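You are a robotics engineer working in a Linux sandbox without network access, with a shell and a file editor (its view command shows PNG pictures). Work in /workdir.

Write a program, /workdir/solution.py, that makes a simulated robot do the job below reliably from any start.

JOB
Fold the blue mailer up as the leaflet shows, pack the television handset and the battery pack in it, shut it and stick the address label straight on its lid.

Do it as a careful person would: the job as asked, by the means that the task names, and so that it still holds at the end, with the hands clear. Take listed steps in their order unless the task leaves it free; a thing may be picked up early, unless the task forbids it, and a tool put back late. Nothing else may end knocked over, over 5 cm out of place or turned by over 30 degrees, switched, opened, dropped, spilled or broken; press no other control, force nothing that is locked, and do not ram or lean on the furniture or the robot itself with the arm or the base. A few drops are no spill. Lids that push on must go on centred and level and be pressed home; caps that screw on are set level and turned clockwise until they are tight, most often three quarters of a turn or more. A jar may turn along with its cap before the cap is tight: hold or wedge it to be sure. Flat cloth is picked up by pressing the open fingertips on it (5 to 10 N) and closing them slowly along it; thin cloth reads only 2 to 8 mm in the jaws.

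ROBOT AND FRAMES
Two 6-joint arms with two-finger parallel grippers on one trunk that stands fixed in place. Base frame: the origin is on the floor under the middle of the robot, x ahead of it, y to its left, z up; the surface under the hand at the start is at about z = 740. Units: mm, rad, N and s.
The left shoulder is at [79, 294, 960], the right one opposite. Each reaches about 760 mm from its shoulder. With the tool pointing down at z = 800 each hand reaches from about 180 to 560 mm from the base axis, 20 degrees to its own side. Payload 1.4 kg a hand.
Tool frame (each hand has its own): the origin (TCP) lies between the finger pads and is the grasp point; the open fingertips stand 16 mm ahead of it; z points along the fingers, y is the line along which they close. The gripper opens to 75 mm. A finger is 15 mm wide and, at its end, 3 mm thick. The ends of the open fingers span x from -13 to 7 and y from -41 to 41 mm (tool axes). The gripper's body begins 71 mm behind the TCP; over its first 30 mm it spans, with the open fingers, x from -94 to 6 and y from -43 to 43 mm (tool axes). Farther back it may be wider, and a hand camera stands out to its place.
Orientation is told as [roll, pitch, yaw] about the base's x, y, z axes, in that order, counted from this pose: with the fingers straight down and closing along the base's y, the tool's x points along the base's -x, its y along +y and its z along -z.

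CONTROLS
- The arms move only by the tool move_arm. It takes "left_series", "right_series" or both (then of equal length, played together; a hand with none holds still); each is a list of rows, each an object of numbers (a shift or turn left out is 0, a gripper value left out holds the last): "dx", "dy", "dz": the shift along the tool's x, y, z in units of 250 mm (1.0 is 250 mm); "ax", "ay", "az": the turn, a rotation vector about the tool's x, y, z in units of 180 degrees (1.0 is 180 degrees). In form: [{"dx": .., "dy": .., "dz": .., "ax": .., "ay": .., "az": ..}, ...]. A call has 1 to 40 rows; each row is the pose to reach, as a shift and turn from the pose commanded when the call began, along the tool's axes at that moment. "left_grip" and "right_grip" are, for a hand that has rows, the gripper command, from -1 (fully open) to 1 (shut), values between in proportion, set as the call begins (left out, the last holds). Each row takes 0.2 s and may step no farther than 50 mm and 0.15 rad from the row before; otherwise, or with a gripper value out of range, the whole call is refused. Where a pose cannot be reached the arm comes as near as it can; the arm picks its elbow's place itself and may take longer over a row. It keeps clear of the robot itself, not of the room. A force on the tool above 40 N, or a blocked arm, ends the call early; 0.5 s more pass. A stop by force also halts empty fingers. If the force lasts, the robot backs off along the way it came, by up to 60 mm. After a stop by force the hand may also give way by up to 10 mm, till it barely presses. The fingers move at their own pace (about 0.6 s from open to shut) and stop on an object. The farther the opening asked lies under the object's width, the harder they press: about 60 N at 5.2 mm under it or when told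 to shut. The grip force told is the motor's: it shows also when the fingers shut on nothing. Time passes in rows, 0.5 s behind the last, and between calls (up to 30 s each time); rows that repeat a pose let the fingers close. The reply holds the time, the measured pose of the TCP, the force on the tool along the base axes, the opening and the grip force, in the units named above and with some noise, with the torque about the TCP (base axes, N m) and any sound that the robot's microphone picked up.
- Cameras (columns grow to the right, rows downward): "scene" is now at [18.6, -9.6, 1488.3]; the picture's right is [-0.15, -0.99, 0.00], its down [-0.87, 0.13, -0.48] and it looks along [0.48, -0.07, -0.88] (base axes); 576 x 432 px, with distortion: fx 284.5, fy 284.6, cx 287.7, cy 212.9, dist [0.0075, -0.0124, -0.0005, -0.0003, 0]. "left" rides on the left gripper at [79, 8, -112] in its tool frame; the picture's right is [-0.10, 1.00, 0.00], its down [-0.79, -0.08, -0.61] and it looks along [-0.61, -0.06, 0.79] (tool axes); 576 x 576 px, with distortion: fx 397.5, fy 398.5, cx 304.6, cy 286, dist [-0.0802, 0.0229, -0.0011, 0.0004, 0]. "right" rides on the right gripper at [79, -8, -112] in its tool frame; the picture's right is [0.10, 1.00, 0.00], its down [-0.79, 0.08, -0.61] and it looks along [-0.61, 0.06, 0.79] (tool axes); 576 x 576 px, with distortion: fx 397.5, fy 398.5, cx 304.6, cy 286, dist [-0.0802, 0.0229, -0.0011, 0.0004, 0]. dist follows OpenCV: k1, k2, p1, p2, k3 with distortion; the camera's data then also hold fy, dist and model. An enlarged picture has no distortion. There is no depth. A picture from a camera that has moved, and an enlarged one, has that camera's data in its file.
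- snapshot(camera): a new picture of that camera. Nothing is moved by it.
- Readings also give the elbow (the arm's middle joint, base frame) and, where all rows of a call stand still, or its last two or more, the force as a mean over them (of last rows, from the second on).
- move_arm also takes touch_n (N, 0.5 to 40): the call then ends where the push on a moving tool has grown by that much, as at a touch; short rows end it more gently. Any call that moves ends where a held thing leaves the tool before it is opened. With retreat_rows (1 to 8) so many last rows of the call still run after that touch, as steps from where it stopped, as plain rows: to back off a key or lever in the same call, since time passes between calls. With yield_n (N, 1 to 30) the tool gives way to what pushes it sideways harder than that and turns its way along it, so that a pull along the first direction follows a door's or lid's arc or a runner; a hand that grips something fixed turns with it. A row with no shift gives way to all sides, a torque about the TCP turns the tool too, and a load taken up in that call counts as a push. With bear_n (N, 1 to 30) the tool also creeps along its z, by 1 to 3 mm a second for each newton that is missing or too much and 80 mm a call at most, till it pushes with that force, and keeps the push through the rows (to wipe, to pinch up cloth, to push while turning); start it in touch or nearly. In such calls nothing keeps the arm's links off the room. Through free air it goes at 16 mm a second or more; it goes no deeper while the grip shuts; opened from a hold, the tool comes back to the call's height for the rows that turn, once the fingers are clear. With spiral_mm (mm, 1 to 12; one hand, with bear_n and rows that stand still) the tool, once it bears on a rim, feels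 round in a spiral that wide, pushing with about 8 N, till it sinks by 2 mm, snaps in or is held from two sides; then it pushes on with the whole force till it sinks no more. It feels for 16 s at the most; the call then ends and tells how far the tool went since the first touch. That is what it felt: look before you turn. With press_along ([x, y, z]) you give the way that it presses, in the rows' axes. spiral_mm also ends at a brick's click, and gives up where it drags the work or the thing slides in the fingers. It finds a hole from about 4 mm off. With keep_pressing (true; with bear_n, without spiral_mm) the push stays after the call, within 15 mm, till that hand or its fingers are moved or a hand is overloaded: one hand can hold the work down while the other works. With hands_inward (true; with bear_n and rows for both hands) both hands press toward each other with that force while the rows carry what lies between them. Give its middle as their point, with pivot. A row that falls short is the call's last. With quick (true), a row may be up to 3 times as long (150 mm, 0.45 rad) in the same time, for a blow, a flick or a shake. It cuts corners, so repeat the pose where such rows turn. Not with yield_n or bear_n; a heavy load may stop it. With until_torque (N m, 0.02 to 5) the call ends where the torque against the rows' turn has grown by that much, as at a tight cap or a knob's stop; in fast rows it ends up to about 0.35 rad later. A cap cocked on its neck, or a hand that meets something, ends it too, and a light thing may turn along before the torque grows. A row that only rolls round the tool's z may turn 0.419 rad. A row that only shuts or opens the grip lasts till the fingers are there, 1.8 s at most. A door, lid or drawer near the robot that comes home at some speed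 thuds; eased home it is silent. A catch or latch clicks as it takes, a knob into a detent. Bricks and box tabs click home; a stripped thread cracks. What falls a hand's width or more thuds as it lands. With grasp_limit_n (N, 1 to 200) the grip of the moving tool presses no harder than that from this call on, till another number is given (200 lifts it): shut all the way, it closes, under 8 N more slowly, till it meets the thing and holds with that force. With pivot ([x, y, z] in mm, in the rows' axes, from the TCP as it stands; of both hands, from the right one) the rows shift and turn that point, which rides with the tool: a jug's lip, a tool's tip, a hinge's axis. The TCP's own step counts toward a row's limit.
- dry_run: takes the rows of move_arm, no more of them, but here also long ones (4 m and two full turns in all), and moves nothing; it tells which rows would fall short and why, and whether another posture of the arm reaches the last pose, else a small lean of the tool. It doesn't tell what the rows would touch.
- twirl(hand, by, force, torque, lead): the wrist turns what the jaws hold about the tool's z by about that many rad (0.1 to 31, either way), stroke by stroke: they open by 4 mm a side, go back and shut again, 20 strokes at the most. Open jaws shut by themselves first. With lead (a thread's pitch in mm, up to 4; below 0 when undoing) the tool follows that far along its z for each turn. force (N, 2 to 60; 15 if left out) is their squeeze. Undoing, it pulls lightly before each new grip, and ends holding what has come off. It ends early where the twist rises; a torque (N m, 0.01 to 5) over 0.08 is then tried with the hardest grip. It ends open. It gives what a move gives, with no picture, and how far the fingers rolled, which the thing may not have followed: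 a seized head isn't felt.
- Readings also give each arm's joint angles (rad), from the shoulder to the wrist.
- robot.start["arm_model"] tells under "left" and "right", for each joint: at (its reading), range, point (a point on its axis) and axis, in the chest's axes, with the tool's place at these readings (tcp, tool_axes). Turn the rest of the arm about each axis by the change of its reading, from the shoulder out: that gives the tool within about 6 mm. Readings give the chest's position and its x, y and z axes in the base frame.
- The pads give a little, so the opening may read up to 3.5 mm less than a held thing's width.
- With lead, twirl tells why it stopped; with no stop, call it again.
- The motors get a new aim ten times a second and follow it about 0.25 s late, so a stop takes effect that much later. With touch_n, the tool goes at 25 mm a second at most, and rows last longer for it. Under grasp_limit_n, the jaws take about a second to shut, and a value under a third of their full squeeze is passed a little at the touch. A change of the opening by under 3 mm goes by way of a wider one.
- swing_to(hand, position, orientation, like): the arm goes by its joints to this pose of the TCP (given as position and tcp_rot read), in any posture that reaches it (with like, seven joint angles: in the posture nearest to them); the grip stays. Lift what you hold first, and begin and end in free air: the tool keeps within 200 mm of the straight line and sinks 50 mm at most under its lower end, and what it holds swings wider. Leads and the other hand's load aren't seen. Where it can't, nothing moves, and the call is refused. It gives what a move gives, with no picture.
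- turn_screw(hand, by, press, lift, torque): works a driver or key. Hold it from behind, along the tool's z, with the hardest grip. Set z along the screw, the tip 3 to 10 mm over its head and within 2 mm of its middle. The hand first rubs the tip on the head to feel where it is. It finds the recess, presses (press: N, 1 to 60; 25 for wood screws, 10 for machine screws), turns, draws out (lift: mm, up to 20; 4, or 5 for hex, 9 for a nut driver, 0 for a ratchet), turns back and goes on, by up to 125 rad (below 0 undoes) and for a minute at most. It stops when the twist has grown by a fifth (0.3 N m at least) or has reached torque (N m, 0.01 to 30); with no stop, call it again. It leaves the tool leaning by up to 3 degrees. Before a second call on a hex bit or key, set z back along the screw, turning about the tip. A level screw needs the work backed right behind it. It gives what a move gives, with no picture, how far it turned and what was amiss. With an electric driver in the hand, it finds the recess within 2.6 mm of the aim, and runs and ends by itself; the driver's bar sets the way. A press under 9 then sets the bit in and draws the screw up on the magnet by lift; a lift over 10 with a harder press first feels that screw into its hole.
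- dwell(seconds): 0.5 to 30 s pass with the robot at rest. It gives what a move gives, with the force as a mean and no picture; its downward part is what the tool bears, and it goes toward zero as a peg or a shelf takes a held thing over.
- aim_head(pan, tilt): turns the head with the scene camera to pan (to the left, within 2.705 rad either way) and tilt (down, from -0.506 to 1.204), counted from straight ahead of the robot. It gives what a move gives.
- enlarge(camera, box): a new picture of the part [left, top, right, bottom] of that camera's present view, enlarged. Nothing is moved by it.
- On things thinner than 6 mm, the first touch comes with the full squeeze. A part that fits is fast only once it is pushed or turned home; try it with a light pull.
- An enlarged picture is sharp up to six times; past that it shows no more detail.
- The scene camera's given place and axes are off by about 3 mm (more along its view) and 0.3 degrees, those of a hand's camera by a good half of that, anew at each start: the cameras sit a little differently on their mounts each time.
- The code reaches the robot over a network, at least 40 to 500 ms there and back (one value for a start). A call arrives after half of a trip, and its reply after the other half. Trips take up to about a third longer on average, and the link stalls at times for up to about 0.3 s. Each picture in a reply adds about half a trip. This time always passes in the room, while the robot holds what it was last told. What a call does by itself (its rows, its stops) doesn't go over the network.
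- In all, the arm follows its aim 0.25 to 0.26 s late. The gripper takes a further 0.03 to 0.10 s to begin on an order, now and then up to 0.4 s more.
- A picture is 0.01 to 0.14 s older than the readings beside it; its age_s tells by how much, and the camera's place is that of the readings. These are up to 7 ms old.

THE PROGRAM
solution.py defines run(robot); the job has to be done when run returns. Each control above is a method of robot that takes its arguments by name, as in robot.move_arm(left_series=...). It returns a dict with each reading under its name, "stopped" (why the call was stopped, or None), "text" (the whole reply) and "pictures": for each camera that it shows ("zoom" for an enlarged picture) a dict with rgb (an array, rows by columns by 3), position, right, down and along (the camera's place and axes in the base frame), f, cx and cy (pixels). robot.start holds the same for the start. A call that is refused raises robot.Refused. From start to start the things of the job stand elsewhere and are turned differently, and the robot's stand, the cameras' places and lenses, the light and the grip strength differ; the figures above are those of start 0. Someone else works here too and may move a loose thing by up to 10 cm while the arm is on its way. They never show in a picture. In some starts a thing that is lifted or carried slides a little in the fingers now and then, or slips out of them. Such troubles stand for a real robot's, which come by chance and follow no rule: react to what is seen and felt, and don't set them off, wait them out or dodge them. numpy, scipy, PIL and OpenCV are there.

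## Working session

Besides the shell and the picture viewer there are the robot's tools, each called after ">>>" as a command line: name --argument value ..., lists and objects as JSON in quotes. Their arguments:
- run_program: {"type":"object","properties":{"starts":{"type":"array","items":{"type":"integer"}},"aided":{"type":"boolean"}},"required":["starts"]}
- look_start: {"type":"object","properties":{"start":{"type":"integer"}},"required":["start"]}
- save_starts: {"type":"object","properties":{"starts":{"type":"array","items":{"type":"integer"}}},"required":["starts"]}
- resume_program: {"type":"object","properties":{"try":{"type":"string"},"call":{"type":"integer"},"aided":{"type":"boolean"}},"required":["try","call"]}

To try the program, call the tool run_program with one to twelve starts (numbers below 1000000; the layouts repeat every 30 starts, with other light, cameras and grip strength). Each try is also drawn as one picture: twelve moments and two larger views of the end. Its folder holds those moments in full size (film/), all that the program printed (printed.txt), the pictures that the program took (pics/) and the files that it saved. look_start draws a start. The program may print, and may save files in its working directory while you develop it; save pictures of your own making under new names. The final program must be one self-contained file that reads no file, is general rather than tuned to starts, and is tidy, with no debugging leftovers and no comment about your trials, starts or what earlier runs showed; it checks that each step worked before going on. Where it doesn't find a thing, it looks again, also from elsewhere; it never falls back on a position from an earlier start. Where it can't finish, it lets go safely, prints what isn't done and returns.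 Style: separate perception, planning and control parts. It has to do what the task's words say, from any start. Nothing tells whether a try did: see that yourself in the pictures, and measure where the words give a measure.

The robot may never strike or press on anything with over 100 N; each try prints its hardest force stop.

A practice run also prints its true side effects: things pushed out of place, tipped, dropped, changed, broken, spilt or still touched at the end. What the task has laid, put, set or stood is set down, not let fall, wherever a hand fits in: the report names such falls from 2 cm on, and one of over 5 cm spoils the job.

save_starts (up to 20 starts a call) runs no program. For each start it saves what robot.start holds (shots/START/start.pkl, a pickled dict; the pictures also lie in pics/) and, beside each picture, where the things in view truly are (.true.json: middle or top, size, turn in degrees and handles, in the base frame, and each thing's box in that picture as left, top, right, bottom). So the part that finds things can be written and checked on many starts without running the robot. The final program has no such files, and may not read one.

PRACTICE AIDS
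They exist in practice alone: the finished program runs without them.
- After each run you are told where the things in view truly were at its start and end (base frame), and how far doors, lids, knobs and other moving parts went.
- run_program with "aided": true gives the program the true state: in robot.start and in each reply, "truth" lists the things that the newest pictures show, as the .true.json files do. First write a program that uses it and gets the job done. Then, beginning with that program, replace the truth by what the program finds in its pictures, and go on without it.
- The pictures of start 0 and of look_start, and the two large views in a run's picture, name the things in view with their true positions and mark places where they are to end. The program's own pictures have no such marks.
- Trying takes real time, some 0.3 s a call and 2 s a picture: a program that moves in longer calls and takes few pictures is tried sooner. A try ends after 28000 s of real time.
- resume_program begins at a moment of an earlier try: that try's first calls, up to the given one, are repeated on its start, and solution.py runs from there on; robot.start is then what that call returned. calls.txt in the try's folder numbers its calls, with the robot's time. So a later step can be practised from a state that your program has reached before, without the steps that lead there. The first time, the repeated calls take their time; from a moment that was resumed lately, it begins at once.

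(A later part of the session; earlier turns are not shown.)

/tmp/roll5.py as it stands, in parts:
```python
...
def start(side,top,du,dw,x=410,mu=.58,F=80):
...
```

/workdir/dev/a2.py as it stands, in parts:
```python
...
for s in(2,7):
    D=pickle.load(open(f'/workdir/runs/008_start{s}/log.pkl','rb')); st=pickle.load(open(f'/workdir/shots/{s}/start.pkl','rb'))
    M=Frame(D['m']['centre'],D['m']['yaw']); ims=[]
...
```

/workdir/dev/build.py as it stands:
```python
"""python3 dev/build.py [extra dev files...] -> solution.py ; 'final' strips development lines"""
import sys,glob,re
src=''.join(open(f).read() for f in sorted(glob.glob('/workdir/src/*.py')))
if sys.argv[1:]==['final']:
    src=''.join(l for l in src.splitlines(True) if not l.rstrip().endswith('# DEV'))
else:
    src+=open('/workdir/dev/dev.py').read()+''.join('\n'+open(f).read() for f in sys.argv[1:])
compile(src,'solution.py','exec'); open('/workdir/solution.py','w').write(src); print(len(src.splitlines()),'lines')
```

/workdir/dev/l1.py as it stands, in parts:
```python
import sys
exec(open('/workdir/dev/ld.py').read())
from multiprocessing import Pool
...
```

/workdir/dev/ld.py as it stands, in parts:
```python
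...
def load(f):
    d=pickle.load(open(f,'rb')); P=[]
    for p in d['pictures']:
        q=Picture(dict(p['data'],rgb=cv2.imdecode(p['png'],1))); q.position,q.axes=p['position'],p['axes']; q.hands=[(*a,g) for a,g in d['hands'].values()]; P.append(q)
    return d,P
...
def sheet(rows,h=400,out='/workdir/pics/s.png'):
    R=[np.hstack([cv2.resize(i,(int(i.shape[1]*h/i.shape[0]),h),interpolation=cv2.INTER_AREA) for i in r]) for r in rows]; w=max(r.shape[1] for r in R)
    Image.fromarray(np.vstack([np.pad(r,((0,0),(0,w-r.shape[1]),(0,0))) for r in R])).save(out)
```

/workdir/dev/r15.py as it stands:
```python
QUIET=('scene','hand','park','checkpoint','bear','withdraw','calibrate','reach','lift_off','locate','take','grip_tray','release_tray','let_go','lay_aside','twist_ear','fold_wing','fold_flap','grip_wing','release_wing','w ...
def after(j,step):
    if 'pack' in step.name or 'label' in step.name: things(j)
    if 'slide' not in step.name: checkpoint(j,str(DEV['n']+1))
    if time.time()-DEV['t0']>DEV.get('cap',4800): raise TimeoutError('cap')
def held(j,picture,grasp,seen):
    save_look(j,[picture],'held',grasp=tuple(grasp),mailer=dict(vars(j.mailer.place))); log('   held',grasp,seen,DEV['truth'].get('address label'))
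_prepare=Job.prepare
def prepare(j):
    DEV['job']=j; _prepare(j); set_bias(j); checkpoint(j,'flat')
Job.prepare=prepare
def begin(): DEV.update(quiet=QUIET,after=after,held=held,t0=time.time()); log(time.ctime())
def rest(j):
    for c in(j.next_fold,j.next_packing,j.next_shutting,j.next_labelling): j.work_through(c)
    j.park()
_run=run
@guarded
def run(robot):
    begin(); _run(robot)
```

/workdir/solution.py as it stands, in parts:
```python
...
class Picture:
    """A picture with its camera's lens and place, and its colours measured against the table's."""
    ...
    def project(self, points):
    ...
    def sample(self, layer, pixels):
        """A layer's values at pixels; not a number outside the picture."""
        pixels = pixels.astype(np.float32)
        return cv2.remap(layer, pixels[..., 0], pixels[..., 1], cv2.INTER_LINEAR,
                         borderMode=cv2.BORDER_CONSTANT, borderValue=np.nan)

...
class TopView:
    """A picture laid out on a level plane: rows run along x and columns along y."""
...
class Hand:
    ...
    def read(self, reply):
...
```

```bash
cd /workdir; cat src/e_job.py src/g_pack.py src/b_things.py
```

```text
# ======================================================================================
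# The job
# ======================================================================================

MOST_ATTEMPTS = 5
Step = namedtuple("Step", "name act expected", defaults=[{}])


class Job:
    def __init__(self, robot):
        self.body = Body(robot)
        self.hands = self.body.hands
        self.go = self.body.go
        self.eyes = Eyes(self.body)
        self.mailer = None
        self.holder = None          # the hand that grips the tray's wall
        self.carried = None         # the thing in the left hand, and its grasp
        self.things = {}            # where the loose things were last seen
        self.packed = set()
        self.pinched = None         # the grasp of the label, while it is in the right hand
        self.label = None           # where the label is on the lid
        self.rubbed = False
        self.attempts = Counter()
        self.locked = set()         # the side walls whose tabs have clicked

    # ---- moves that all steps share ----

    @staticmethod
    def parking(side):
        return Way(vec(250, -330 * side, 985), TOOL_DOWN)

    def park(self, sides=SIDES, gaps=None):
        self.go({side: [self.parking(side)] for side in sides}, gaps, step=45, free=True)

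    def withdraw(self):
        """Take the free hands to where their cameras see the whole mailer; tell which they are."""
        sides = [side for side in SIDES if side != self.holder]
        self.go({side: [watching(self.mailer.place, side)] for side in sides}, dict.fromkeys(sides, 0),
                step=45, free=True)
        return sides

    def overhead(self, side, way, height=110.0):
        """A way above another one, drawn in toward the shoulder to stay within reach."""
        rise = max(TABLE + height - way.point[2], 0)
        inward = unit((self.parking(side).point - way.point) * (1, 1, 0))
        return way.moved(UP * rise + inward * max(rise - 60, 0) * 0.6)

    def reach(self, ways, gaps=None):
        """Bring hands from above to ways that lie in free air."""
        tracks = {side: [self.overhead(side, way), self.overhead(side, way, 75), way]
                  for side, way in ways.items()}
        self.go(tracks, gaps, step=45, free=True)

    def bear(self, ways, force=None):
        """Set the fingers down softly from just above their ways and press."""
        self.go({side: [way.moved(UP * 3, rows=2), way.moved(force=-UP * 2, rows=4),
                        way.moved(force=-UP * 4, rows=2), way.moved(force=-UP * force) if force else way]
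                 for side, way in ways.items()})

    def lift_off(self, sides, height=50.0):
        """Take the load off the fingers where they stand, and raise them."""
        tracks = {}
        for side in sides:
            way = self.hands[side].way
            way = replace(way, point=self.hands[side].point(way.at))
            tracks[side] = [way.moved(force=UP * way.force[2] / 2), way.moved(UP * 4, rows=2),
                            way.moved(UP * height)]
        self.go(tracks)

    def crease(self, side):
        """Push harder if a fold has not gone all the way; hold it, easing off as the crease gives."""
        hand = self.hands[side]
        way = hand.way
        for _ in range(2):
            if (way.point - hand.point(way.at)) @ unit(way.force) > 4:
                hand.learn_lead()
                self.go({side: [way.moved(force=way.force, rows=4)]})
        self.go({side: [way.moved(force=0.9 * way.force, rows=30)]})
        self.body.wait(6)

    def pry(self, side, name, edge, axes, holder, top):
        """Raise a flat panel by friction on its edge, and keep the finger behind it."""
        inward = self.mailer.place.axes @ np.cross(PANELS[name].axis, UP)
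        ways = [replace(prying(self.mailer, name, edge, slope, axes), rows=2)
                for slope in (0, 0, *between(0, top, 6))]
        outside = ways[0].moved(-9 * inward - UP)
        holder = holder.moved(force=-16 * UP)
        self.reach({side: outside.moved(UP * 14), -side: holder.moved(UP * 14)},
                   dict.fromkeys(SIDES, 0))
        self.bear({-side: holder})
        for _ in range(4):
            self.bear({side: outside}, 4)
            self.go({side: [ways[0].moved(force=ways[0].force - 4 * UP, rows=9)],
                     -side: [resisting(holder, ways[0])]})
            DEV["chunk"] = DEV.get("pry chunk", 40)  # DEV
            self.go({side: ways, -side: [resisting(holder, way) for way in ways]})
            too_light_to_feel = name[0] == "wing"
            if too_light_to_feel or self.hands[side].push() @ inward > 1.0:
                return
            self.go({side: [ways[-1].moved(-20 * inward), outside.moved(20 * UP)], -side: [holder]})
        raise Setback("an edge of the card keeps slipping off the finger")

    # ---- finding the blank and calibrating the hands ----

    def find_blank(self):
        """Find the flat blank with the hands out of the way."""
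        self.park(gaps=dict.fromkeys(SIDES, 0))
        coarse = match_blank(self.eyes.scene())
        if coarse is None:
            raise Setback("the flat blank is not in view")
        picture = self.eyes.scene(coarse.world(RIM_POINTS))
        place = fit_blank(picture, coarse)
        if place is None:
            raise Setback("the blank's outline does not fit")
        self.mailer = Mailer(place, dict.fromkeys(PANELS, 0.0))
        DEV["place"] = place  # DEV

    def calibrate(self, stations):
        pictures, place = [], self.mailer.place
        for ways in stations:
            self.go({side: [way] for side, way in ways.items()}, step=45, free=True)
            pictures += [(side, self.eyes.hand(side)) for side in ways]
        self.park()
        pictures.append((Calibration.SCENE, self.eyes.scene(place.world(RIM_POINTS))))
        after = fit_blank(pictures[-1][1], place)
        if after is None or after.distance(place) > 3 or abs(after.yaw - place.yaw) > 1:
            raise Setback("the blank was moved during the calibration")
        calibration = self.eyes.calibration
        counts = calibration.learn(after, pictures)
        self.mailer.place = Place(*calibration.places[-1])
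        if min(counts[side] for side in SIDES) < 2:
            raise Setback("a hand's camera did not see enough of the blank")

    # ---- finding the mailer as it is folded ----

    def look(self, expected):
        """Find the mailer's place and angles with the head and the free hands; give the head's picture."""
        guesses = [self.mailer.angles, {**self.mailer.angles, **expected}]
        known = held_by(self.locked)
        if self.holder:
            known["wing", self.holder] = self.mailer.angles["wing", self.holder]
        for reach in (0, 60, 90):
            sides, before = self.withdraw(), self.mailer.place
            corners = np.vstack([Shape(before, angles).corners for angles in guesses])
            margins = (40 + 1.5 * reach) * np.array([(1, 1, 1), (1, -1, 1), (-1, 1, 0), (-1, -1, 0)])
            pictures = [self.eyes.scene(np.vstack(corners + margins[:, None]))] + list(map(self.eyes.hand, sides))
            place, angles, agreement = MailerFit(pictures, before, guesses, known).solve(reach)
            DEV.get("seen", lambda *_: 0)(self, pictures, expected, place, angles, agreement)  # DEV
            if agreement > 0.6:
                self.mailer = Mailer(place, angles)
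            if agreement > 0.88 and place.distance(before) < 30:
                break
        if agreement <= 0.6:
            raise Setback("the mailer is not in view")
        DEV.get("mend", lambda *_: 0)(self)  # DEV
        return pictures[0]

    # ---- finding the loose things ----

    def locate(self, thing):
        """Look for a thing with the head, then with the hand on its side out of the way and as the eye."""
        side = RIGHT if thing is LABEL else LEFT
        region = np.array([(x, -y * side, TABLE) for x in (200, 680) for y in (60, 660)])
        self.park([side])
        place = find_thing(self.eyes.scene(region), thing)
        for station in search_stations(side):
            if place is None:
                self.go({side: [station]}, {side: OPEN}, step=45, free=True)
                place = find_thing(self.eyes.scene(region), thing) or find_thing(self.eyes.hand(side), thing)
        if place is None:
            raise Setback(f"the {thing.name} is not in view")
        self.things[thing] = place
        return place

    # ---- packing ----

    def choose_grasp(self, place, across, pitches):
        """The first grasp of a thing that is within reach and clear of the mailer, if there is one."""
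        for grasp in grasps(place, across, pitches):
            way = on_thing(place.origin, grasp)
            room = min(card_gap(self.mailer, self.overhead(LEFT, way, height)) for height in (0, *LOOKS))
            if room > 5 and self.hands[LEFT].slack(way) > 6:
                return grasp
        return None

    def take(self, thing, place, across, pitches):
        """Go down to a thing, looking on the way, and grip it; tell its place and the grasp."""
        heights = LOOKS
        for _ in range(6):
            grasp = self.choose_grasp(place, across, pitches)
            if grasp is None:
                raise Setback(f"the {thing.name} is out of reach")
            way = on_thing(place.origin, grasp)
            if not heights:
                break
            self.go({LEFT: [self.overhead(LEFT, way, heights[0])]}, {LEFT: OPEN}, step=45, free=True)
            seen = find_thing(self.eyes.hand(LEFT), thing, place)
            if seen is None:
                raise Setback(f"the {thing.name} is no longer where it was")
            heights = heights[1:] if seen.distance(place) < 30 else LOOKS
            place = seen
        else:
            raise Setback(f"the {thing.name} does not lie still")
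        self.go({LEFT: [way.moved(UP * 24), way.moved(rows=3)]}, {LEFT: min(grasp.width + 24, OPEN)})
        self.go({LEFT: [way.moved(rows=5)]}, {LEFT: 0}, grasp_limit_n=40)
        if abs(self.hands[LEFT].gap + 1.5 - grasp.width) > 4.5:
            self.let_go(OPEN)
            raise Setback(f"the fingers missed the {thing.name}")
        self.carried = thing, grasp
        return place, grasp

    def let_go(self, gap):
        way, self.carried = self.hands[LEFT].way, None
        self.go({LEFT: [way.moved(rows=3)]}, {LEFT: min(gap, OPEN)}, grasp_limit_n=200)
        self.go({LEFT: [way.moved(-85 * way.axes @ UP)]})

    def stow(self, thing, place):
        """Lay a thing aside, within easy reach and out of the mailer's way."""
        place, _ = self.take(thing, place, WIDTHS[thing], PITCHES)
        self.lay_aside(place.world(UP * 42))

    def lay_aside(self, start):
        thing, grasp = self.carried
        others = {other: place for other, place in self.things.items()
                  if other not in self.packed | {thing, LABEL}}
        spot = free_spot(thing, others,
                         lambda point: self.hands[LEFT].slack(on_thing(point, grasp._replace(camera=180))) > 3)
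        ways = carrying([start, vec(*spot, TABLE + 42)], grasp, 180)
        down = ways[-1].moved(-UP * 42)
        self.go({LEFT: ways + [down.moved(UP * 6), down.moved(force=-3 * UP, rows=3)]}, step=35)
        self.let_go(grasp.width + 14)
        self.things[thing] = Place(*spot, 180 + 90 * (grasp.width == thing.length))

    def pack(self, thing, place):
        """The handset goes along the back wall and the battery pack in front of it."""
        mailer = self.mailer
        across, pitch, camera, first, last, roll = PACKING[thing]
        place, grasp = self.take(thing, place, across, (pitch,))
        points = [place.world(UP * 25), mailer.place.world((-150, first, 78)),
                  mailer.place.world((0, first, 78))]
        if mailer.place.local(place.origin)[1] > 30:
            points.insert(1, mailer.place.world((-230, 0, 45)))
        ways = carrying(points, grasp, (mailer.place.yaw + camera) % 360)
        lean = turn(mailer.place.axes @ U, roll)
        above = replace(ways[-1], axes=lean @ ways[-1].axes)
        floor = UP * (CARD + thing.width / 2 * sin(roll) - 78)
        ahead = mailer.place.axes @ V * (last - first)
        self.go({LEFT: ways + [above.moved(rows=3)]}, step=35)
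        self.go({LEFT: [above.moved(floor + UP * 26), above.moved(floor + UP * 24 + ahead, rows=3),
                        above.moved(floor + UP * 4 + ahead), above.moved(floor + ahead, -3 * UP, 3)]}, step=15)
        if thing is BATTERY:
            back = mailer.place.axes @ V
            self.go({LEFT: [self.hands[LEFT].way.moved(back * FLAP_ROOM, back * 1.2 - UP * 0.5, 6)]}, step=4)
            self.go({LEFT: [replace(self.hands[LEFT].way, point=self.hands[LEFT].point(above.at)).moved(force=-UP)]})
        self.let_go(grasp.width + 9)

    # ---- the lid ----

    def grip_tray(self, side):
        mailer = self.mailer
        self.reach({side: on_side_wall(mailer, side, 80)}, {side: 44})
        self.go({side: [on_side_wall(mailer, side)]}, step=15)
        self.go({side: [on_side_wall(mailer, side).moved(rows=5)]}, {side: 0}, grasp_limit_n=40)
        if not 4 < self.hands[side].gap < 12:
            raise Setback("the fingers missed the tray's wall")
        self.holder = side

    def slide_tray(self, goal):
        place, side = self.mailer.place, self.holder
        start = vec(place.x, place.y, place.yaw)
        change = vec(goal.x - place.x, goal.y - place.y, wrap(goal.yaw - place.yaw))
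        self.go({side: [on_side_wall(Mailer(Place(*start + change * share), {}), side).moved(force=-2 * UP)
                        for share in (0, 0.25, 0.5, 0.75, 1)]}, step=20)
        self.mailer.place = goal
        DEV["place"] = goal  # DEV

    def release_tray(self):
        side, self.holder = self.holder, None
        self.go({side: [self.hands[side].way.moved(rows=3)]}, {side: 26}, grasp_limit_n=200)
        self.lift_off([side], 55)

    def bring_tray(self, goal, holder=None):
        """Slide the tray to a place, by a given hand that goes on holding it or else by either."""
        def ease(side):
            return (side in self.locked, min(self.hands[side].slack(on_side_wall(Mailer(place, {}), side, 80))
                                             for place in (self.mailer.place, goal)))

        if holder is not None and self.holder != holder and (self.holder or ease(holder)[1] < 6):
            return self.bring_tray(SHUT_PLACE)
        if self.holder is None:
            self.grip_tray(holder or max(SIDES, key=ease))
        self.slide_tray(goal)
        if holder is None:
            self.release_tray()

    def drag_tray(self, goal):
        """Slide the tray by the tops of its side walls, where the lid is in the way of a grip."""
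        self.slide([self.mailer.place, goal], lambda place, side: on_wall_top(Mailer(place, {}), side, -5))

    def fold_flap(self):
        mailer, rest = self.mailer, self.mailer.angles["flap"]
        grip = on_flap(mailer, rest, 0)
        self.go({RIGHT: [grip.moved(-70 * grip.axes @ UP)]}, {RIGHT: 36}, step=45, free=True)
        self.go({RIGHT: [grip]}, step=15)
        self.go({RIGHT: [grip.moved(rows=5)]}, {RIGHT: 0}, grasp_limit_n=25)
        self.go({RIGHT: [on_flap(mailer, angle) for angle in between(rest, FLAP_FOLD)]})
        self.body.wait(10)
        self.go({RIGHT: [on_flap(mailer, 90, 0.7), on_flap(mailer, 66, 0)]})
        self.go({}, {RIGHT: 18}, grasp_limit_n=200)
        free = self.hands[RIGHT].way
        self.go({RIGHT: [free.moved(-70 * free.axes @ UP)]}, free=True)

    def fold_wing(self, side):
        """Take a wing in the fingers and turn it past upright."""
        mailer, rest = self.mailer, self.mailer.angles["wing", side]
        grip = on_raised_wing(mailer, side, max(rest, 28))
        astride = grip.moved((on_raised_wing(mailer, side, rest).point - grip.point) * 1.5)
        self.go({side: [astride.moved(-55 * grip.axes @ UP)]}, {side: 46}, step=45, free=True)
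        self.go({side: [astride]}, step=15)
        self.go({side: [grip.moved(rows=5)]}, {side: 0}, grasp_limit_n=25)
        self.go({side: [on_raised_wing(mailer, side, angle) for angle in between(max(rest, 28), WING_FOLD)]})
        self.body.wait(4)
        self.go({side: [on_raised_wing(mailer, side, angle) for angle in between(WING_FOLD, 58)]})
        self.go({}, {side: 18}, grasp_limit_n=200)
        free = self.hands[side].way
        self.go({side: [free.moved(-70 * free.axes @ UP)]}, free=True)

    def flatten_wing(self, side):
        """Push a wing over with one finger, and squeeze it onto the lid with both."""
        mailer, name, holder = self.mailer, ("wing", side), self.hands[-side].way
        lever, rest = 33, mailer.angles[name]
        ways = [astride_lid(mailer, side, -lever * cos(angle), lever * sin(angle), 54,
                            0.6 * crease_moment(name, angle, rest) / lever)
                for angle in (rest, *between(rest, 100))]
        before = ways[0].moved(mailer.place.axes @ U * side * 22)
        outside = before.moved(-55 * before.axes @ UP)
        self.go({side: [outside]}, {side: 54}, step=45, free=True)
        self.go({side: [before] + ways, -side: [holder] + [resisting(holder, way) for way in ways]}, step=15)
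        ways = [astride_lid(mailer, side, ahead, 33, 38, push) for ahead, push in ((14, 2), (32, 1.3))]
        self.body.insist({side: ways, -side: [resisting(holder, way) for way in ways]}, {side: 38}, step=15)
        self.body.insist({side: [astride_lid(mailer, side, 28, 1, 0).moved(rows=12)], -side: [holder]},
                         {side: FLAT_GAP})
        self.body.insist({side: [astride_lid(mailer, side, 10, 36, 50), before, outside]}, {side: 54})

    def hold_tray(self, side, v):
        holder = on_wall_top(self.mailer, side, v)
        self.reach({side: holder.moved(UP * 14)}, {side: 0})
        self.bear({side: holder})
        return holder

    def crease_lid(self):
        """Bring the lid down with its wings inside and its flap outside, so that it stays low."""
        mailer, spot = self.mailer, (-18, 188)
        slope = mailer.angles["back"] + mailer.angles["lid"]
        start = on_lid(mailer, slope, spot, 0, 30)
        self.go({LEFT: [start.moved(mailer.place.axes @ U * -80)]}, {LEFT: 0}, step=45, free=True)
        self.hold_tray(RIGHT, 2)
        self.go({LEFT: [start] + [on_lid(mailer, a, spot) for a in between(slope, 171)]}, step=15)
        DEV.get("hook", lambda *_: 0)("over")  # DEV
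        self.body.wait(12)
        clear = on_lid(mailer, 118, spot, 0, 6)
        self.go({LEFT: [on_lid(mailer, 150, spot, 0.4), on_lid(mailer, 130, spot, 0), clear,
                        clear.moved(-70 * clear.axes @ UP)]}, step=20)
        self.lift_off([RIGHT], 15)

    def tuck_flap(self, firmness):
        """One hand guides the flap in behind the front wall, the other holds and then presses."""
        mailer, rest, hand = self.mailer, max(self.mailer.angles["flap"], 60), self.hands[RIGHT]
        first = astride_flap(mailer, 140, rest, 36, 0).moved(mailer.place.axes @ vec(0, 8, 18))
        self.go({RIGHT: [first.moved(mailer.place.axes @ vec(70, 0, 30)), first.moved(UP * 28)]},
                {RIGHT: TUCK_GAP}, step=45, free=True)
        holder = self.hold_tray(LEFT, -12)
        ways = [first] + [astride_flap(mailer, 140, angle, np.interp(angle, (60, 100), (36, 43)),
                                       np.interp(angle, (80, 110), (0.8, firmness)), 0.5)
                          for angle in (rest, *between(rest, 118, 10))]
        self.go({RIGHT: ways, LEFT: [resisting(holder, way) for way in ways]}, step=8)
        DEV.get("hook", lambda *_: 0)("pushed")  # DEV
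        self.go({RIGHT: [astride_flap(mailer, slope, angle, lever, share * firmness, press)
                         for slope, angle, lever, share, press in GUIDING]}, step=4)
        DEV.get("hook", lambda *_: 0)("tucked")  # DEV
        self.go({RIGHT: [astride_flap(mailer, *way) for way in ((166, 92, 18, 0, 3), (172, 85, 7, 0, 4))]}, step=4)
        log("   lag", hand.point() - hand.way.point)  # DEV
        if hand.point()[2] - hand.way.point[2] > 13.5:
            self.lift_off(SIDES)
            raise Setback("the flap has landed on the front wall")
        self.lift_off([LEFT], 45)
        self.go({RIGHT: [astride_flap(mailer, 180, 80, 0, 0, 12).moved(force=-12 * UP, rows=8)]})
        DEV.get("hook", lambda *_: 0)("shut")  # DEV
        self.body.wait(10)
        self.lift_off([RIGHT])

    def press_lid(self):
        """Press the front of a lid that stands ajar home."""
        way = astride_flap(self.mailer, 180, 80, 0, 0).moved(self.mailer.place.axes @ V * 10)
        self.reach({RIGHT: way.moved(UP * 30)}, {RIGHT: 0})
        self.bear({RIGHT: way}, 24)
        self.body.wait(6)
        self.lift_off([RIGHT])


# ======================================================================================
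# Perception: the loose things
# ======================================================================================

Thing = namedtuple("Thing", "name length width bottom top")
HANDSET = Thing("television handset", 136, 42, 0, 17)
BATTERY = Thing("battery pack", 60, 45, 0, 16)
LABEL = Thing("address label", 85, 62, 75, 75)


def corners(thing, margin=0.0):
    """A thing's corners in its own frame, whose x runs along its length."""
    x, y = thing.length / 2 + margin, thing.width / 2 + margin
    return np.array([(a * x, b * y, z) for z in (thing.top, thing.bottom)
                     for a, b in ((1, 1), (-1, 1), (-1, -1), (1, -1))], float)


def ramp(values, zero, one):
    return np.clip((values - zero) / (one - zero), 0, 1)


def outline_layer(picture, thing):
    """For each pixel, from 0 to 1, how far it may belong to the thing."""
    if thing is LABEL:
        return (ramp(picture.light - 2.5 * picture.green, 1.3, 1.55)
                * ramp(np.abs(picture.blue), 0.55, 0.35))
    if thing is BATTERY:
        return ramp(picture.green, 0.12, 0.3) * ramp(picture.blue, -0.45, -0.7)
    grey = np.maximum(ramp(picture.green, -0.04, -0.1), ramp(picture.light, 0.4, 0.28))
    return grey * ramp(np.abs(picture.blue - 0.05), 0.36, 0.24) * ramp(picture.light, 1.2, 1.0)


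def looks_like(picture, thing, place):
    """Whether the print and the surroundings at a place are those of the thing."""
    def share(mask, margin=-3.0, shift=0.0):
        face = place.world(corners(thing, margin)[:4] + shift * U)
        total, area = cover(mask.astype(np.float32), picture.project(face))
        return total / max(area, 1)

    if thing is BATTERY:
        return share((picture.green > 0.3) & (picture.blue < -0.6)) > 0.5
    if thing is HANDSET:
        red = (picture.green < -0.3) & (picture.blue < -0.3)
        keys = picture.light > 1.2 * cv2.blur(picture.light, (15, 15))
        return 0.002 < share(red) < 0.1 and share(keys) > 0.03
    dark = (picture.light < 0.8) & (picture.blue < 0.5)
    return 0.02 < share(picture.light < 1.15) < 0.5 and share(dark, 20) - share(dark) / 3 > 0.3


def cover(layer, polygon):
    """The sum of a layer over a convex polygon, and the polygon's area."""
    low = np.clip(np.floor(polygon.min(0)).astype(int) - 1, 0, None)
    patch = layer[low[1]:max(int(polygon[:, 1].max()) + 3, 0),
                  low[0]:max(int(polygon[:, 0].max()) + 3, 0)]
    if patch.size == 0:
        return np.zeros(2)
    fine = np.zeros(np.array(patch.shape) * 4, np.uint8)
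    hull = cv2.convexHull(np.round(((polygon - low) * 4 + 1.5) * 16).astype(np.int32))
    cv2.fillConvexPoly(fine, hull, 255, shift=4)
    mask = cv2.resize(fine, patch.shape[::-1], interpolation=cv2.INTER_AREA) / 255
    return vec((mask * patch).sum(), mask.sum())


def climb(score, start, steps, rounds=5):
    """Maximise a score by trying steps along each unknown, halving them round by round."""
    best, value = np.array(start, float), score(start)
    for size in 0.5 ** np.arange(rounds):
        for _ in range(8):
            before = value
            for move in np.vstack([steps, -steps]) * size:
                trial = score(best + move)
                if trial > value:
                    best, value = best + move, trial
            if value == before:
                break
    return best, value


def find_thing(picture, thing, near=None):
    """Where a thing lies (its yaw is that of its length, up to a half turn), or None."""
    layer = _solid_layer(picture, thing, near)
    for guess in _candidates(picture, thing, layer, near):
        fits = [climb(partial(_fit, picture, thing, layer), guess + (0, 0, turned), 4 * np.eye(3))
                for turned in (0, 60, 120)]
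        place = Place(*max(fits, key=lambda fit: fit[1])[0])
        outline = picture.project(place.world(corners(thing)))
        total, area = cover(layer, outline)
        wide_total, wide_area = cover(layer, picture.project(place.world(corners(thing, 10))))
        shown = area / cv2.contourArea(cv2.convexHull(outline.astype(np.float32)))
        whole = shown > (0.4 if near else 0.95) and total > (0.72 if near else 0.8) * area
        alone = wide_total - total < (0.6 if near else 0.4) * (wide_area - area)
        if DEV.get("v"): print("   cand", thing.name, guess, whole, round(total / max(area, 1), 2), round((wide_total - total) / max(wide_area - area, 1), 2), looks_like(picture, thing, place))  # DEV
        if whole and alone and looks_like(picture, thing, place):
            return replace(place, yaw=180 + wrap(place.yaw, 180))
    return None


def label_rise(picture, label):
    """The label's place, and how much higher than expected it lies, judged by its size in the picture."""
    sight = label.world(LABEL.top * UP) - picture.position
    steps = np.diag([2.0, 2.0, 2.0, 4.0])
    steps[3, :2] = 4 * sight[:2] / sight[2]
    score = partial(_fit, picture, LABEL, _solid_layer(picture, LABEL, label))
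    *place, rise = climb(score, vec(label.x, label.y, label.yaw, 0), steps)[0]
    return (Place(*place), rise) if abs(rise) < 9 else (label, 0.0)


def _solid_layer(picture, thing, near):
    """A thing's outline layer with the print filled in."""
    layer = outline_layer(picture, thing)
    scale = picture.focal[0] / np.linalg.norm(picture.position - (near or WORK_PLACE).origin)
    labels, _ = ndimage.label(layer < 0.5)
    holes = (np.bincount(labels.ravel()) < (45 * scale) ** 2)[labels] & (labels > 0)
    layer = np.maximum(layer, cv2.dilate(holes.astype(np.float32), np.ones((3, 3))))
    return np.where(picture.hand_mask(), np.minimum(layer, 0.5), layer) if near and thing is HANDSET else layer


def _fit(picture, thing, layer, pose):
    """How well a thing fills its layer at an x, y and yaw, and at a rise if one is given."""
    place, rise = Place(*pose[:3]), UP * sum(pose[3:])
    inner, outer = (cover(layer, picture.project(place.world(corners(thing, margin) + rise))) for margin in (0, 7))
    return (1.5 * inner - 0.5 * outer) @ (1, -0.5)


def _candidates(picture, thing, layer, near):
    """The few places where a patch of about the thing's shape stands out best."""
    cell, radius = 4.0, 24
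    view = TopView(picture, thing.top, cell)
    layer = np.nan_to_num(picture.sample(layer, picture.project(view.points)), nan=0.6)
    layer = np.pad(layer, radius, constant_values=0.6)
    grid = np.stack(np.mgrid[-radius:radius + 1, -radius:radius + 1], -1) * cell
    yaws, scores = np.arange(0, 180, 10.0), []
    for yaw in yaws:
        beyond = (np.abs(grid @ turn(UP, yaw)[:2, :2]) - corners(thing)[0, :2]).max(-1)
        inner, ring = beyond < 0, (beyond > 8) & (beyond < 24)
        template = (inner / inner.sum() - ring / ring.sum()).astype(np.float32)
        scores.append(cv2.matchTemplate(layer, template, cv2.TM_CCORR))
    best, turns = np.max(scores, 0), yaws[np.argmax(scores, 0)]
    if near:
        best[np.linalg.norm(view.points - near.origin, axis=-1) > 170] = 0
    best[view.points[..., 0] > (620 if thing is LABEL else 780)] = 0
    for _ in range(6):
        index = np.unravel_index(best.argmax(), best.shape)
        if best[index] < 0.45:
            return
        yield vec(*view.points[index][:2], turns[index])
        best[np.linalg.norm(view.points - view.points[index], axis=-1) < 50] = 0


def hindrances(picture):
    """A grid, with its origin and cell, of how near things are that the sliding blank might meet."""
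    view = TopView(picture, 0, 2.5)
    foreign = ~(view.table | view.card) & (view.points[..., 0] > 275)
    foreign |= view.points[..., 0] < 150
    rows, columns = foreign.shape
    solid = np.uint8(foreign.reshape(rows // 4, 4, columns // 4, 4).mean((1, 3)) > 0.7)
    room = ndimage.distance_transform_edt(~ndimage.binary_opening(solid, np.ones((2, 2))))
    return 2 * ramp(room, 4.5, 0) ** 2, view.low, 10.0
```

```bash
cd /workdir; cat src/d_control.py; cat dev/ld.py; cat /tmp/b1.py; ls shots; ls shots/20 shots/20/pics
```

```text
# ======================================================================================
# Control: the two hands
# ======================================================================================

STIFFNESS = vec(80, 80, 80, 10, 10, 10) * 1000      # of the joints, N mm / rad
FRICTION = vec(350, 1050, 950, 70, 70, 70)          # of the joints, N mm
MOST_BEND = vec(142, 0.43)                          # mm, rad: beyond it an arm counts as blocked
MOST_ROWS = 40
STEADY_ELBOW = 0.6                                  # rad: a straighter arm shakes in free air

TRUNK = vec(153, 851)                               # front and top of the trunk's plate
HULL = np.array([(87, 0, -122, 32), (0, 0, 0, 26), (0, 0, -40, 45), (-44, 0, -110, 50),
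                 (-44, 0, -166, 50)] + [(x, y, -80, 29) for x in (-81, -5) for y in (-50, 50)])

Row = namedtuple("Row", "tcp axes goal drift way")


def apart(a, b):
    """Distance and angle (rad) between two poses."""
    return np.linalg.norm(a.tcp - b.tcp), np.linalg.norm(rotvec(a.axes.T @ b.axes))


def blend(a, b, share):
    """A row part of the way from one row to the next."""
    twist = rotvec(a.axes.T @ b.axes)
    return b._replace(tcp=a.tcp + (b.tcp - a.tcp) * share, axes=a.axes @ rotation(twist * share))


def trunk_gap(tcp, axes):
    """The room between the trunk and balls that enclose the hand."""
    out = (tcp + HULL[:, :3] @ axes.T)[:, ::2] - TRUNK
    return (np.linalg.norm(out.clip(0), axis=1) + out.max(1).clip(None, 0) - HULL[:, 3]).min()


def card_gap(mailer, way):
    """The room between the hand and the raised edges of the mailer."""
    edges = Shape(mailer.place, mailer.angles).ends.reshape(-1, 1, 3)
    distances = np.linalg.norm(edges - way.tcp - HULL[:, :3] @ way.axes.T, axis=-1) - HULL[:, 3]
    return distances[edges[:, 0, 2] > TABLE + 20].min(initial=np.inf)


class Hand:
    """One arm: what it reads, how far off that reading is, and what it was last told."""

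    def __init__(self, side, start):
        self.side, self.name = side, HAND_NAME[side]
        self.arm = Arm(start["arm_model"][self.name], vec(*start["chest position"]))
        self.offset = np.zeros(6)
        self.sag = np.zeros(6)
        self.lead = np.zeros(6)
        self.read(start)
        self.resync()
        self.astray = False

    def read(self, reply):
        self.read_tcp = vec(*reply[self.name + "_position"])
        self.read_axes = (Rotation.from_euler("xyz", reply[self.name + "_tcp_rot"]).as_matrix()
                          @ TOOL_DOWN)
        joints = vec(*reply[self.name + "_joint angles"])[Arm.MOVING]
        self.joints = self.arm.solve(self.read_tcp, self.read_axes, joints)[0]
        self.force = vec(*reply[self.name + "_wrist_force"])
        self.gap = reply[self.name + "_finger_gap"]

    def pose(self):
        return self.arm.pose(self.joints + self.offset)

    def point(self, at=TIP):
        tcp, axes = self.pose()
        return tcp + axes @ at

    @property
    def way(self):
        return self.told.way

    def push(self):
        """The force that the fingers exert, judged by how far the joints are deflected."""
        command = self.arm.solve(self.told.tcp, self.told.axes, self.joints)[0]
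        torque = STIFFNESS * (command - self.joints - self.sag) - FRICTION * self.told.drift
        levers = self.arm.jacobian(self.joints + self.offset, self.way.at)[:3].T
        return np.linalg.lstsq(levers / FRICTION[:, None], torque / FRICTION, rcond=None)[0]

    def slack(self, way):
        """How many degrees the joints are from their limits at a way; below zero out of reach."""
        joints, start = self.arm.home, Way(*self.arm.pose(self.arm.home), at=np.zeros(3))
        for share in (0.3, 0.6, 1):
            stage = start.toward(way, share)
            joints, error = self.arm.solve(stage.tcp, stage.axes, joints)
        joints = joints - self.offset
        room = np.degrees(min(*(joints - self.arm.low), *(self.arm.high - joints), joints[Arm.ELBOW] - STEADY_ELBOW))
        return min(room - error, trunk_gap(way.tcp, way.axes))

    def resync(self):
        """After a stop the arm's aim is roughly where it stands."""
        way = Way(self.point(), self.pose()[1])
        self.told, self.astray = Row(self.read_tcp, self.read_axes, self.joints, np.zeros(6), way), True

    def fall_short(self, rows, short):
        """A call ended between two rows: the arm's aim is known only roughly."""
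        share = np.clip(1 - short / max(apart(*rows)[0], 0.1), 0, 1)
        self.told, self.astray = blend(*rows, share), True

    def recalibrate(self, offset):
        self.offset = offset
        tcp, axes = self.arm.pose(self.told.goal + offset)
        self.told = self.told._replace(way=Way(tcp + axes @ TIP, axes))

    def learn_sag(self):
        self.sag = np.clip(self.sag + 0.6 * (self.told.goal - self.joints), -0.03, 0.03)

    def learn_lead(self):
        """Aim beyond the present way by what the joints lag, for as long as the push lasts."""
        self.lead = np.clip(self.lead + self.told.goal - self.joints, -0.2, 0.2)

    def plan(self, ways, leeway):
        """Commands that make the soft joints follow the ways, within some mm, and push as they say."""
        goal, drift, rows = self.told.goal, self.told.drift, []
        low, high = self.arm.low + 0.02, self.arm.high - 0.02
        for way in ways:
            true, error = self.arm.solve(way.tcp, way.axes, goal + self.offset)
            if error > leeway:
                raise Setback(f"the {self.name} hand does not reach {way.point.round()}")
            drift = np.clip(drift + (true - self.offset - goal) / 0.004, -1, 1)
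            goal = true - self.offset
            jacobian = self.arm.jacobian(true, way.at)
            bend = jacobian[:3].T @ way.force / STIFFNESS
            strain = np.linalg.norm((jacobian @ bend).reshape(2, 3), axis=1) / MOST_BEND
            self.lead = self.lead * way.force.any()
            command = goal + self.sag + self.lead + bend / max(*strain, 1) + FRICTION * drift / STIFFNESS
            rows.append(Row(*self.arm.pose(np.clip(command, low, high)), goal, drift, way))
        return rows

    def series(self, rows):
        tcp, axes = self.told.tcp, self.told.axes
        steps = [np.r_[axes.T @ (row.tcp - tcp) / 250, rotvec(axes.T @ row.axes) / np.pi]
                 for row in rows]
        return [dict(zip(("dx", "dy", "dz", "ax", "ay", "az"), step.tolist())) for step in steps]


class Body:
    """Moves both hands along ways given in the base frame."""

    def __init__(self, robot):
        self.robot = robot
        self.hands = {side: Hand(side, robot.start) for side in SIDES}
        self.clicks = 0

    def call(self, name, **arguments):
        try:
            reply = getattr(self.robot, name)(**arguments)
        except self.robot.Refused as refusal:
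            raise Setback(f"the robot refused: {refusal}") from refusal
        if "left_position" in reply:
            for hand in self.hands.values():
                hand.read(reply)
        self.clicks += "".join(re.findall(r"heard:.*", reply["text"])).count("click")
        trace(self, name, reply)  # DEV
        return reply

    def wait(self, seconds):
        self.call("dwell", seconds=seconds)

    def go(self, ways, gaps=None, step=30.0, free=False, **options):
        """Play the ways of one or both hands together; `free` says that they end in free air."""
        gaps = gaps or {}
        ways = {**{side: [self.hands[side].way] for side in gaps}, **ways}
        rows = self._rows(self._interpolated(ways, step), 70 if free else 6)
        check_rows(self, rows)  # DEV
        grips = {HAND_NAME[side] + "_grip": 1 - 2 * gap / OPEN for side, gap in gaps.items()}
        for first in range(0, len(next(iter(rows.values()))), MOST_ROWS):
            part = {side: rows[side][first:first + MOST_ROWS] for side in rows}
            series = {HAND_NAME[s] + "_series": self.hands[s].series(part[s]) for s in part}
            before = {side: self.hands[side].told for side in part}
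            for side in part:
                self.hands[side].told = part[side][-1]
            reply = self.call("move_arm", **series, **grips, **options)
            if reply["stopped"]:
                for hand in self.hands.values():
                    hand.resync()
                raise (Slip if "left the tool" in reply["stopped"] else Setback)(reply["stopped"])
            short = re.search(r"out of reach.*?\(row (\d+):.*?short by ([\d.]+) mm", reply["text"])
            if short:
                index = int(short[1]) - 1
                for side in part:
                    self.hands[side].fall_short(([before[side]] + part[side])[index:index + 2],
                                                float(short[2]))
                if first + index < len(rows[side]) - 3:
                    raise Setback("a hand could not follow its way")
        if free:
            for side in rows:
                self.settle(self.hands[side])

    def insist(self, ways, gaps=None, **options):
        """Go on to the ends of the ways even if card that lay between the fingers gives way."""
        for _ in range(4):
            try:
                return self.go(ways, gaps, **options)
            except Slip:
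                ways = {side: track[-1:] for side, track in ways.items()}

    def settle(self, hand):
        """In free air: restore the arm's aim if it was lost, else learn how it sags."""
        if hand.astray:
            angles = Rotation.from_matrix(hand.told.axes @ TOOL_DOWN).as_euler("xyz")
            with suppress(Setback):
                self.call("swing_to", hand=hand.name, position=hand.told.tcp.tolist(),
                          orientation=angles.tolist(), like=np.insert(hand.joints, 2, 0).tolist())
                hand.astray = False
        else:
            hand.learn_sag()

    def _interpolated(self, ways, step):
        legs = max(map(len, ways.values()))
        tracks = {side: [self.hands[side].way] + track + track[-1:] * (legs - len(track))
                  for side, track in ways.items()}
        fine = {side: [] for side in ways}
        for leg in range(legs):
            pairs = {side: track[leg:leg + 2] for side, track in tracks.items()}
            count = 1
            for a, b in pairs.values():
                shift, angle = apart(a, b)
                count = max(count, b.rows if b is not a else 1, shift / step, angle / 0.12,
                            np.linalg.norm(a.force - b.force) / 5)
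            count = int(np.ceil(count))
            for side, (a, b) in pairs.items():
                fine[side] += [a.toward(b, (i + 1) / count) for i in range(count)]
        return fine

    def _rows(self, ways, leeway):
        plans = {side: self.hands[side].plan(track, leeway) for side, track in ways.items()}
        rows = {side: [self.hands[side].told] for side in plans}
        for targets in zip(*plans.values()):
            strides = [apart(rows[side][-1], row) for side, row in zip(plans, targets)]
            count = int(np.ceil(max(max(shift / 48, angle / 0.145, 1) for shift, angle in strides)))
            for side, row in zip(plans, targets):
                last = rows[side][-1]
                rows[side] += [blend(last, row, (i + 1) / count) for i in range(count)]
        return {side: track[1:] + track[-1:] for side, track in rows.items()}


class Eyes:
    """Takes pictures, with the cameras' poses corrected."""

    def __init__(self, body):
        self.body = body
        pictures = body.robot.start["pictures"]
        self.calibration = Calibration(body.hands, pictures)
        self.overview = Picture(pictures["scene"])

    def scene(self, points=None):
        """The head's view, enlarged to the given points."""
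        if points is None:
            data = self.body.call("snapshot", camera="scene")["pictures"]["scene"]
            self.overview = Picture(data)
        else:
            pixels, size = self.overview.project(points), self.overview.size
            low = np.clip(pixels.min(0) - 10, 0, size - 40)
            high = np.clip(pixels.max(0) + 10, low + 40, size)
            box = np.r_[low, high].round().astype(int).tolist()
            data = self.body.call("enlarge", camera="scene", box=box)["pictures"]["zoom"]
        return self._picture(Calibration.SCENE, data)

    def hand(self, side):
        name = HAND_NAME[side]
        return self._picture(side, self.body.call("snapshot", camera=name)["pictures"][name])

    def _picture(self, camera, data):
        picture = self.calibration.picture(camera, data)
        picture.hands = [(*hand.pose(), hand.gap) for hand in self.body.hands.values()]
        return picture
exec(open('/workdir/dev/h.py').read())
import pickle,glob
def load(f):
    d=pickle.load(open(f,'rb')); P=[]
    for p in d['pictures']:
        q=Picture(dict(p['data'],rgb=cv2.imdecode(p['png'],1))); q.position,q.axes=p['position'],p['axes']; q.hands=[(*a,g) for a,g in d['hands'].values()]; P.append(q)
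    return d,P
def truth_of(d):
    T=d['truth']; t=T['blue mailer']; b=d['bias'] or (0,0,0)
    A={k:T.get('blue mailer '+n,{'now':0.0})['now'] for k,n in TRUTHNAME.items()}
    fresh={k for k,n in TRUTHNAME.items() if T.get('blue mailer '+n,{}).get('n',-1)>d['n0']}
    if d.get('frames'):
        T_,E_=Place(*d['frames'][:3]),Place(*d['frames'][3:]); return Place(*E_.world(T_.local(vec(*t['centre'])))[:2],t['yaw']+E_.yaw-T_.yaw),A,fresh
    return Place(t['centre'][0]+b[0],t['centre'][1]+b[1],t['yaw']+b[2]),A,fresh
def overlay(p,place,A,col=(255,255,0),im=None):
    im=np.clip(p.rgb,0,255).astype(np.uint8).copy() if im is None else im; F=panel_frames(A)
    for k,q in PANELS.items():
        px=p.project(place.world(q.outline@F[k][0].T+F[k][1])); cv2.polylines(im,[np.round(px*16).astype(np.int32)],True,col,1,cv2.LINE_AA,4)
    return im
def sheet(rows,h=400,out='/workdir/pics/s.png'):
    R=[np.hstack([cv2.resize(i,(int(i.shape[1]*h/i.shape[0]),h),interpolation=cv2.INTER_AREA) for i in r]) for r in rows]; w=max(r.shape[1] for r in R)
    Image.fromarray(np.vstack([np.pad(r,((0,0),(0,w-r.shape[1]),(0,0))) for r in R])).save(out)
import json,glob
for s in range(20):
    out={}
    for f in glob.glob(f'/workdir/shots/{s}/pics/*.true.json'):
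        d=json.load(open(f)); 
        for t in (d if isinstance(d,list) else d.get('things',d)):
            if isinstance(t,dict) and t.get('name') in('battery pack','television handset','address label','blue mailer'): out[t['name']]=t
    print(s,{k[:3]:(v.get('middle') or v.get('centre') or v.get('top'),v.get('turn',v.get('yaw'))) for k,v in sorted(out.items())})
0
1
10
11
12
13
14
15
16
17
18
19
2
20
21
22
23
24
25
26
27
28
29
3
4
5
6
7
8
9
shots/20:
pics
start.pkl

shots/20/pics:
000_left.json
000_left.png
000_left.true.json
000_right.json
000_right.png
000_right.true.json
000_scene.json
000_scene.png
000_scene.true.json
```

```bash
cd /workdir; cat shots/20/pics/000_scene.true.json | head -80; cat > /tmp/e1.py <<'E'
exec(open('/workdir/dev/ld.py').read())
import json
ims=[]
for s in range(30):
    st=pickle.load(open(f'/workdir/shots/{s}/start.pkl','rb'))
    p=Picture(st['pictures']['scene'])
    v=TopView(p,0,4.0,(100,-680),(1100,680))
    rgb=np.nan_to_num(p.sample(p.rgb,p.project(v.points))).astype(np.uint8).copy()
    for x in (200,300,400,600,800):
        r=int((x-100)/4); rgb[r,::3]=(255,0,0) if x==300 else (255,255,0)
    rgb=rgb[::-1,::-1].copy()
    cv2.putText(rgb,str(s),(5,20),0,0.7,(255,0,255),2)
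    ims.append(rgb)
sheet([ims[i:i+5] for i in range(0,30,5)],250)
E
python3 dev/build.py dev/aided.py dev/r15.py; python3 /tmp/e1.py; cp bak/final_089.py solution.py; cat dev/h.py | head -40
```

```text
{"time_s": 0.0, "things": [{"name": "blue mailer", "centre": [437.0, -30.0, 741.0], "size": [196.0, 108.0, 3.0], "yaw": -105.0, "tilt": 0, "foot_top_z": [740.0, 743.0], "box": [251, 190, 316, 229]}, {"name": "television handset", "centre": [396.0, 326.0, 749.0], "size": [136.0, 42.0, 18.0], "yaw": -25.0, "tilt": 0, "foot_top_z": [740.0, 758.0], "box": [154, 208, 189, 249]}, {"name": "blue mailer inside", "top": [441.0, -31.0, 743.0], "size": [152.0, 81.0], "yaw": -105.0}, {"name": "battery pack", "centre": [580.0, 382.0, 748.0], "size": [60.0, 45.0, 16.0], "yaw": 166.0, "tilt": 0, "foot_top_z": [740.0, 756.0]}, {"name": "address label", "centre": [470.0, -360.0, 815.0], "size": [62.0, 85.0, 0.0], "yaw": -111.0, "tilt": 0, "foot_top_z": [814.0, 816.0], "box": [377, 168, 400, 193]}, {"name": "blue mailer right front ear", "centre": [326.0, -123.0, 741.0], "handles": [[325.0, -142.0, 741.0]], "moves": "turns", "axis": [-0.97, 0.26, 0.0], "pivot": [330.0, -100.0, 741.0], "now": -0.0, "shut_open": [90.0, 0.0], "box": [309, 229, 326, 247]}, {"name": "blue mailer right outer wall", "centre": [404.0, -155.0, 741.0], "moves": "turns", "axis": [-0.97, 0.26, 0.0], "pivot": [412.0, -125.0, 741.0], "now": -0.0, "shut_open": [90.0, 0.0], "box": [312, 199, 334, 232]}, {"name": "blue mailer right wall top", "centre": [395.0, -188.0, 741.0], "moves": "turns", "axis": [-0.97, 0.26, 0.0], "pivot": [396.0, -184.0, 741.0], "now": 0.0, "shut_open": [90.0, 0.0], "box": [332, 207, 336, 231]}, {"name": "blue mailer left front ear", "centre": [388.0, 106.0, 741.0], "handles": [[396.0, 122.0, 741.0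]], "moves": "turns", "axis": [0.97, -0.26, 0.0], "pivot": [380.0, 83.0, 741.0], "now": -0.0, "shut_open": [90.0, 0.0], "box": [234, 217, 252, 236]}, {"name": "blue mailer front wall", "centre": [356.0, -9.0, 741.0], "moves": "turns", "axis": [0.26, 0.97, 0.0], "pivot": [385.0, -16.0, 741.0], "now": 0.0, "shut_open": [90.0, 0.0], "box": [247, 219, 311, 247]}, {"name": "blue mailer right inner wall", "centre": [386.0, -220.0, 741.0], "handles": [[381.0, -241.0, 741.0]], "moves": "turns", "axis": [-0.97, 0.26, 0.0], "pivot": [394.0, -191.0, 741.0], "now": 0.0, "shut_open": [90.0, 0.0], "box": [334, 205, 355, 233]}, {"name": "blue mailer left inner wall", "centre": [488.0, 159.0, 741.0], "handles": [[494.0, 180.0, 741.0]], "moves": "turns", "axis": [0.97, -0.26, 0.0], "pivot": [480.0, 130.0, 741.0], "now": 0.0, "shut_open": [90.0, 0.0], "box": [214, 187, 240, 215]}, {"name": "blue mailer left wall top", "centre": [480.0, 127.0, 741.0], "moves": "turns", "axis": [0.97, -0.26, 0.0], "pivot": [479.0, 123.0, 741.0], "now": 0.0, "shut_open": [90.0, 0.0], "box": [231, 188, 241, 215]}, {"name": "blue mailer left outer wall", "centre": [471.0, 94.0, 741.0], "moves": "turns", "axis": [0.97, -0.26, 0.0], "pivot": [463.0, 65.0, 741.0], "now": -0.0, "shut_open": [90.0, 0.0], "box": [233, 188, 259, 219]}, {"name": "blue mailer right back ear", "centre": [487.0, -167.0, 741.0], "handles": [[478.0, -183.0, 741.0]], "moves": "turns", "axis": [-0.97, 0.26, 0.0], "pivot": [495.0, -144.0, 741.0], "now": 0.0, "shut_open": [90.0, 0.0], "box": [315, 187, 331, 201]}, {"name": "blue mailer back wall", "centre": [519.0, -52.0, 741.0], "moves": "turns", "axis": [-0.26, -0.97, 0.0], "pivot": [489.0, -44.0, 741.0], "now": -0.0, "shut_open": [90.0, 0.0], "box": [260, 177, 317, 199]}]}2777 lines
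import glob
open('/tmp/all.py','w').write(''.join(open(f).read() for f in sorted(glob.glob('/workdir/src/*.py'))))
for f_ in ['/tmp/all.py','/workdir/dev/dev.py','/workdir/dev/sim.py','/workdir/dev/aided.py']: exec(compile(open(f_).read(),f_,'exec'))
from PIL import Image,ImageDraw
DEV['echo']=True
ITEMS=[('television handset',(136,42,18),Place(380,380,30),.11,(30,30,30)),('battery pack',(60,45,16),Place(520,360,10),.08,(230,200,30))]
def film(sim,calls=None,n=12,eye=(-250,-420,330),at=(0,20,50),cols=4,size=(380,300),f=560,out='/workdir/pics/s.png',place=None,times=None):
    F=[x for x in sim.frames if calls is None or calls[0]<=x[1]<=calls[1]]; P=place or sim.place()[0]; ims=[]
    for i in (np.linspace(0,len(F)-1,n).round().astype(int) if times is None else [np.argmin([abs(x[0]-t) for x in F]) for t in times]):
        im=Image.fromarray(sim.draw(P.world(eye),P.world(at),size,f,F[i][2])); ImageDraw.Draw(im).text((3,3),f'[{F[i][1]}] {F[i][0]:.1f}',fill=(200,0,0),font_size=14); ims.append(np.array(im))
    while len(ims)%cols: ims.append(ims[0]*0)
    Image.fromarray(np.vstack([np.hstack(ims[k:k+cols]) for k in range(0,len(ims),cols)])).save(out)
class Eyes:
    def __init__(s,body): pass
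def keep(sim,j,name):
    pickle.dump((sim.save(),{s:(tuple(h.told[:4]),vars(h.told.way),h.sag) for s,h in j.hands.items()}),open(f'/tmp/state_{name}.pkl','wb'))
def back(sim,j,name):
    st,H=pickle.load(open(f'/tmp/state_{name}.pkl','rb')); sim.load(st); r=sim.reply()
    for s,h in j.hands.items(): h.read(r); h.told=Row(*H[s][0],Way(**H[s][1])); h.sag=H[s][2]
    j.look()
exec(open('/workdir/dev/clear.py').read())
DEV['quiet']=('park','aided_look','reach','bear')
class Kin(Sim):
    """no physics: the arms stand where they are told, less the push"""
    def run(s,T,path):
        for h in s.arms:
            if path and h in path: s.qc[h]=path[h][-1]
            s.d.qpos[s.jq[h]]=s.qc[h] if not hasattr(s,'job') else s.goal.get(h,s.qc[h])
        mujoco.mj_kinematics(s.m,s.d)
def kin(place,angles,items=()):
    sim=Kin(place,items); j=Job(sim); sim.job=j; sim.goal={}; rows0=j.body._rows
    def rows(ways,l):
        r=rows0(ways,l)
        for s in r: sim.goal[HAND_NAME[s]]=r[s][-1].goal
        return r
    j.body._rows=rows; j.park(gaps={1:0,-1:0}); sim.set_angles(angles); j.look(); return sim,j
Kin.__name__='Sim'
def scan(tag,angles,f,places):
    """plan a step without physics at several places; print the worst margins"""
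    global log
```

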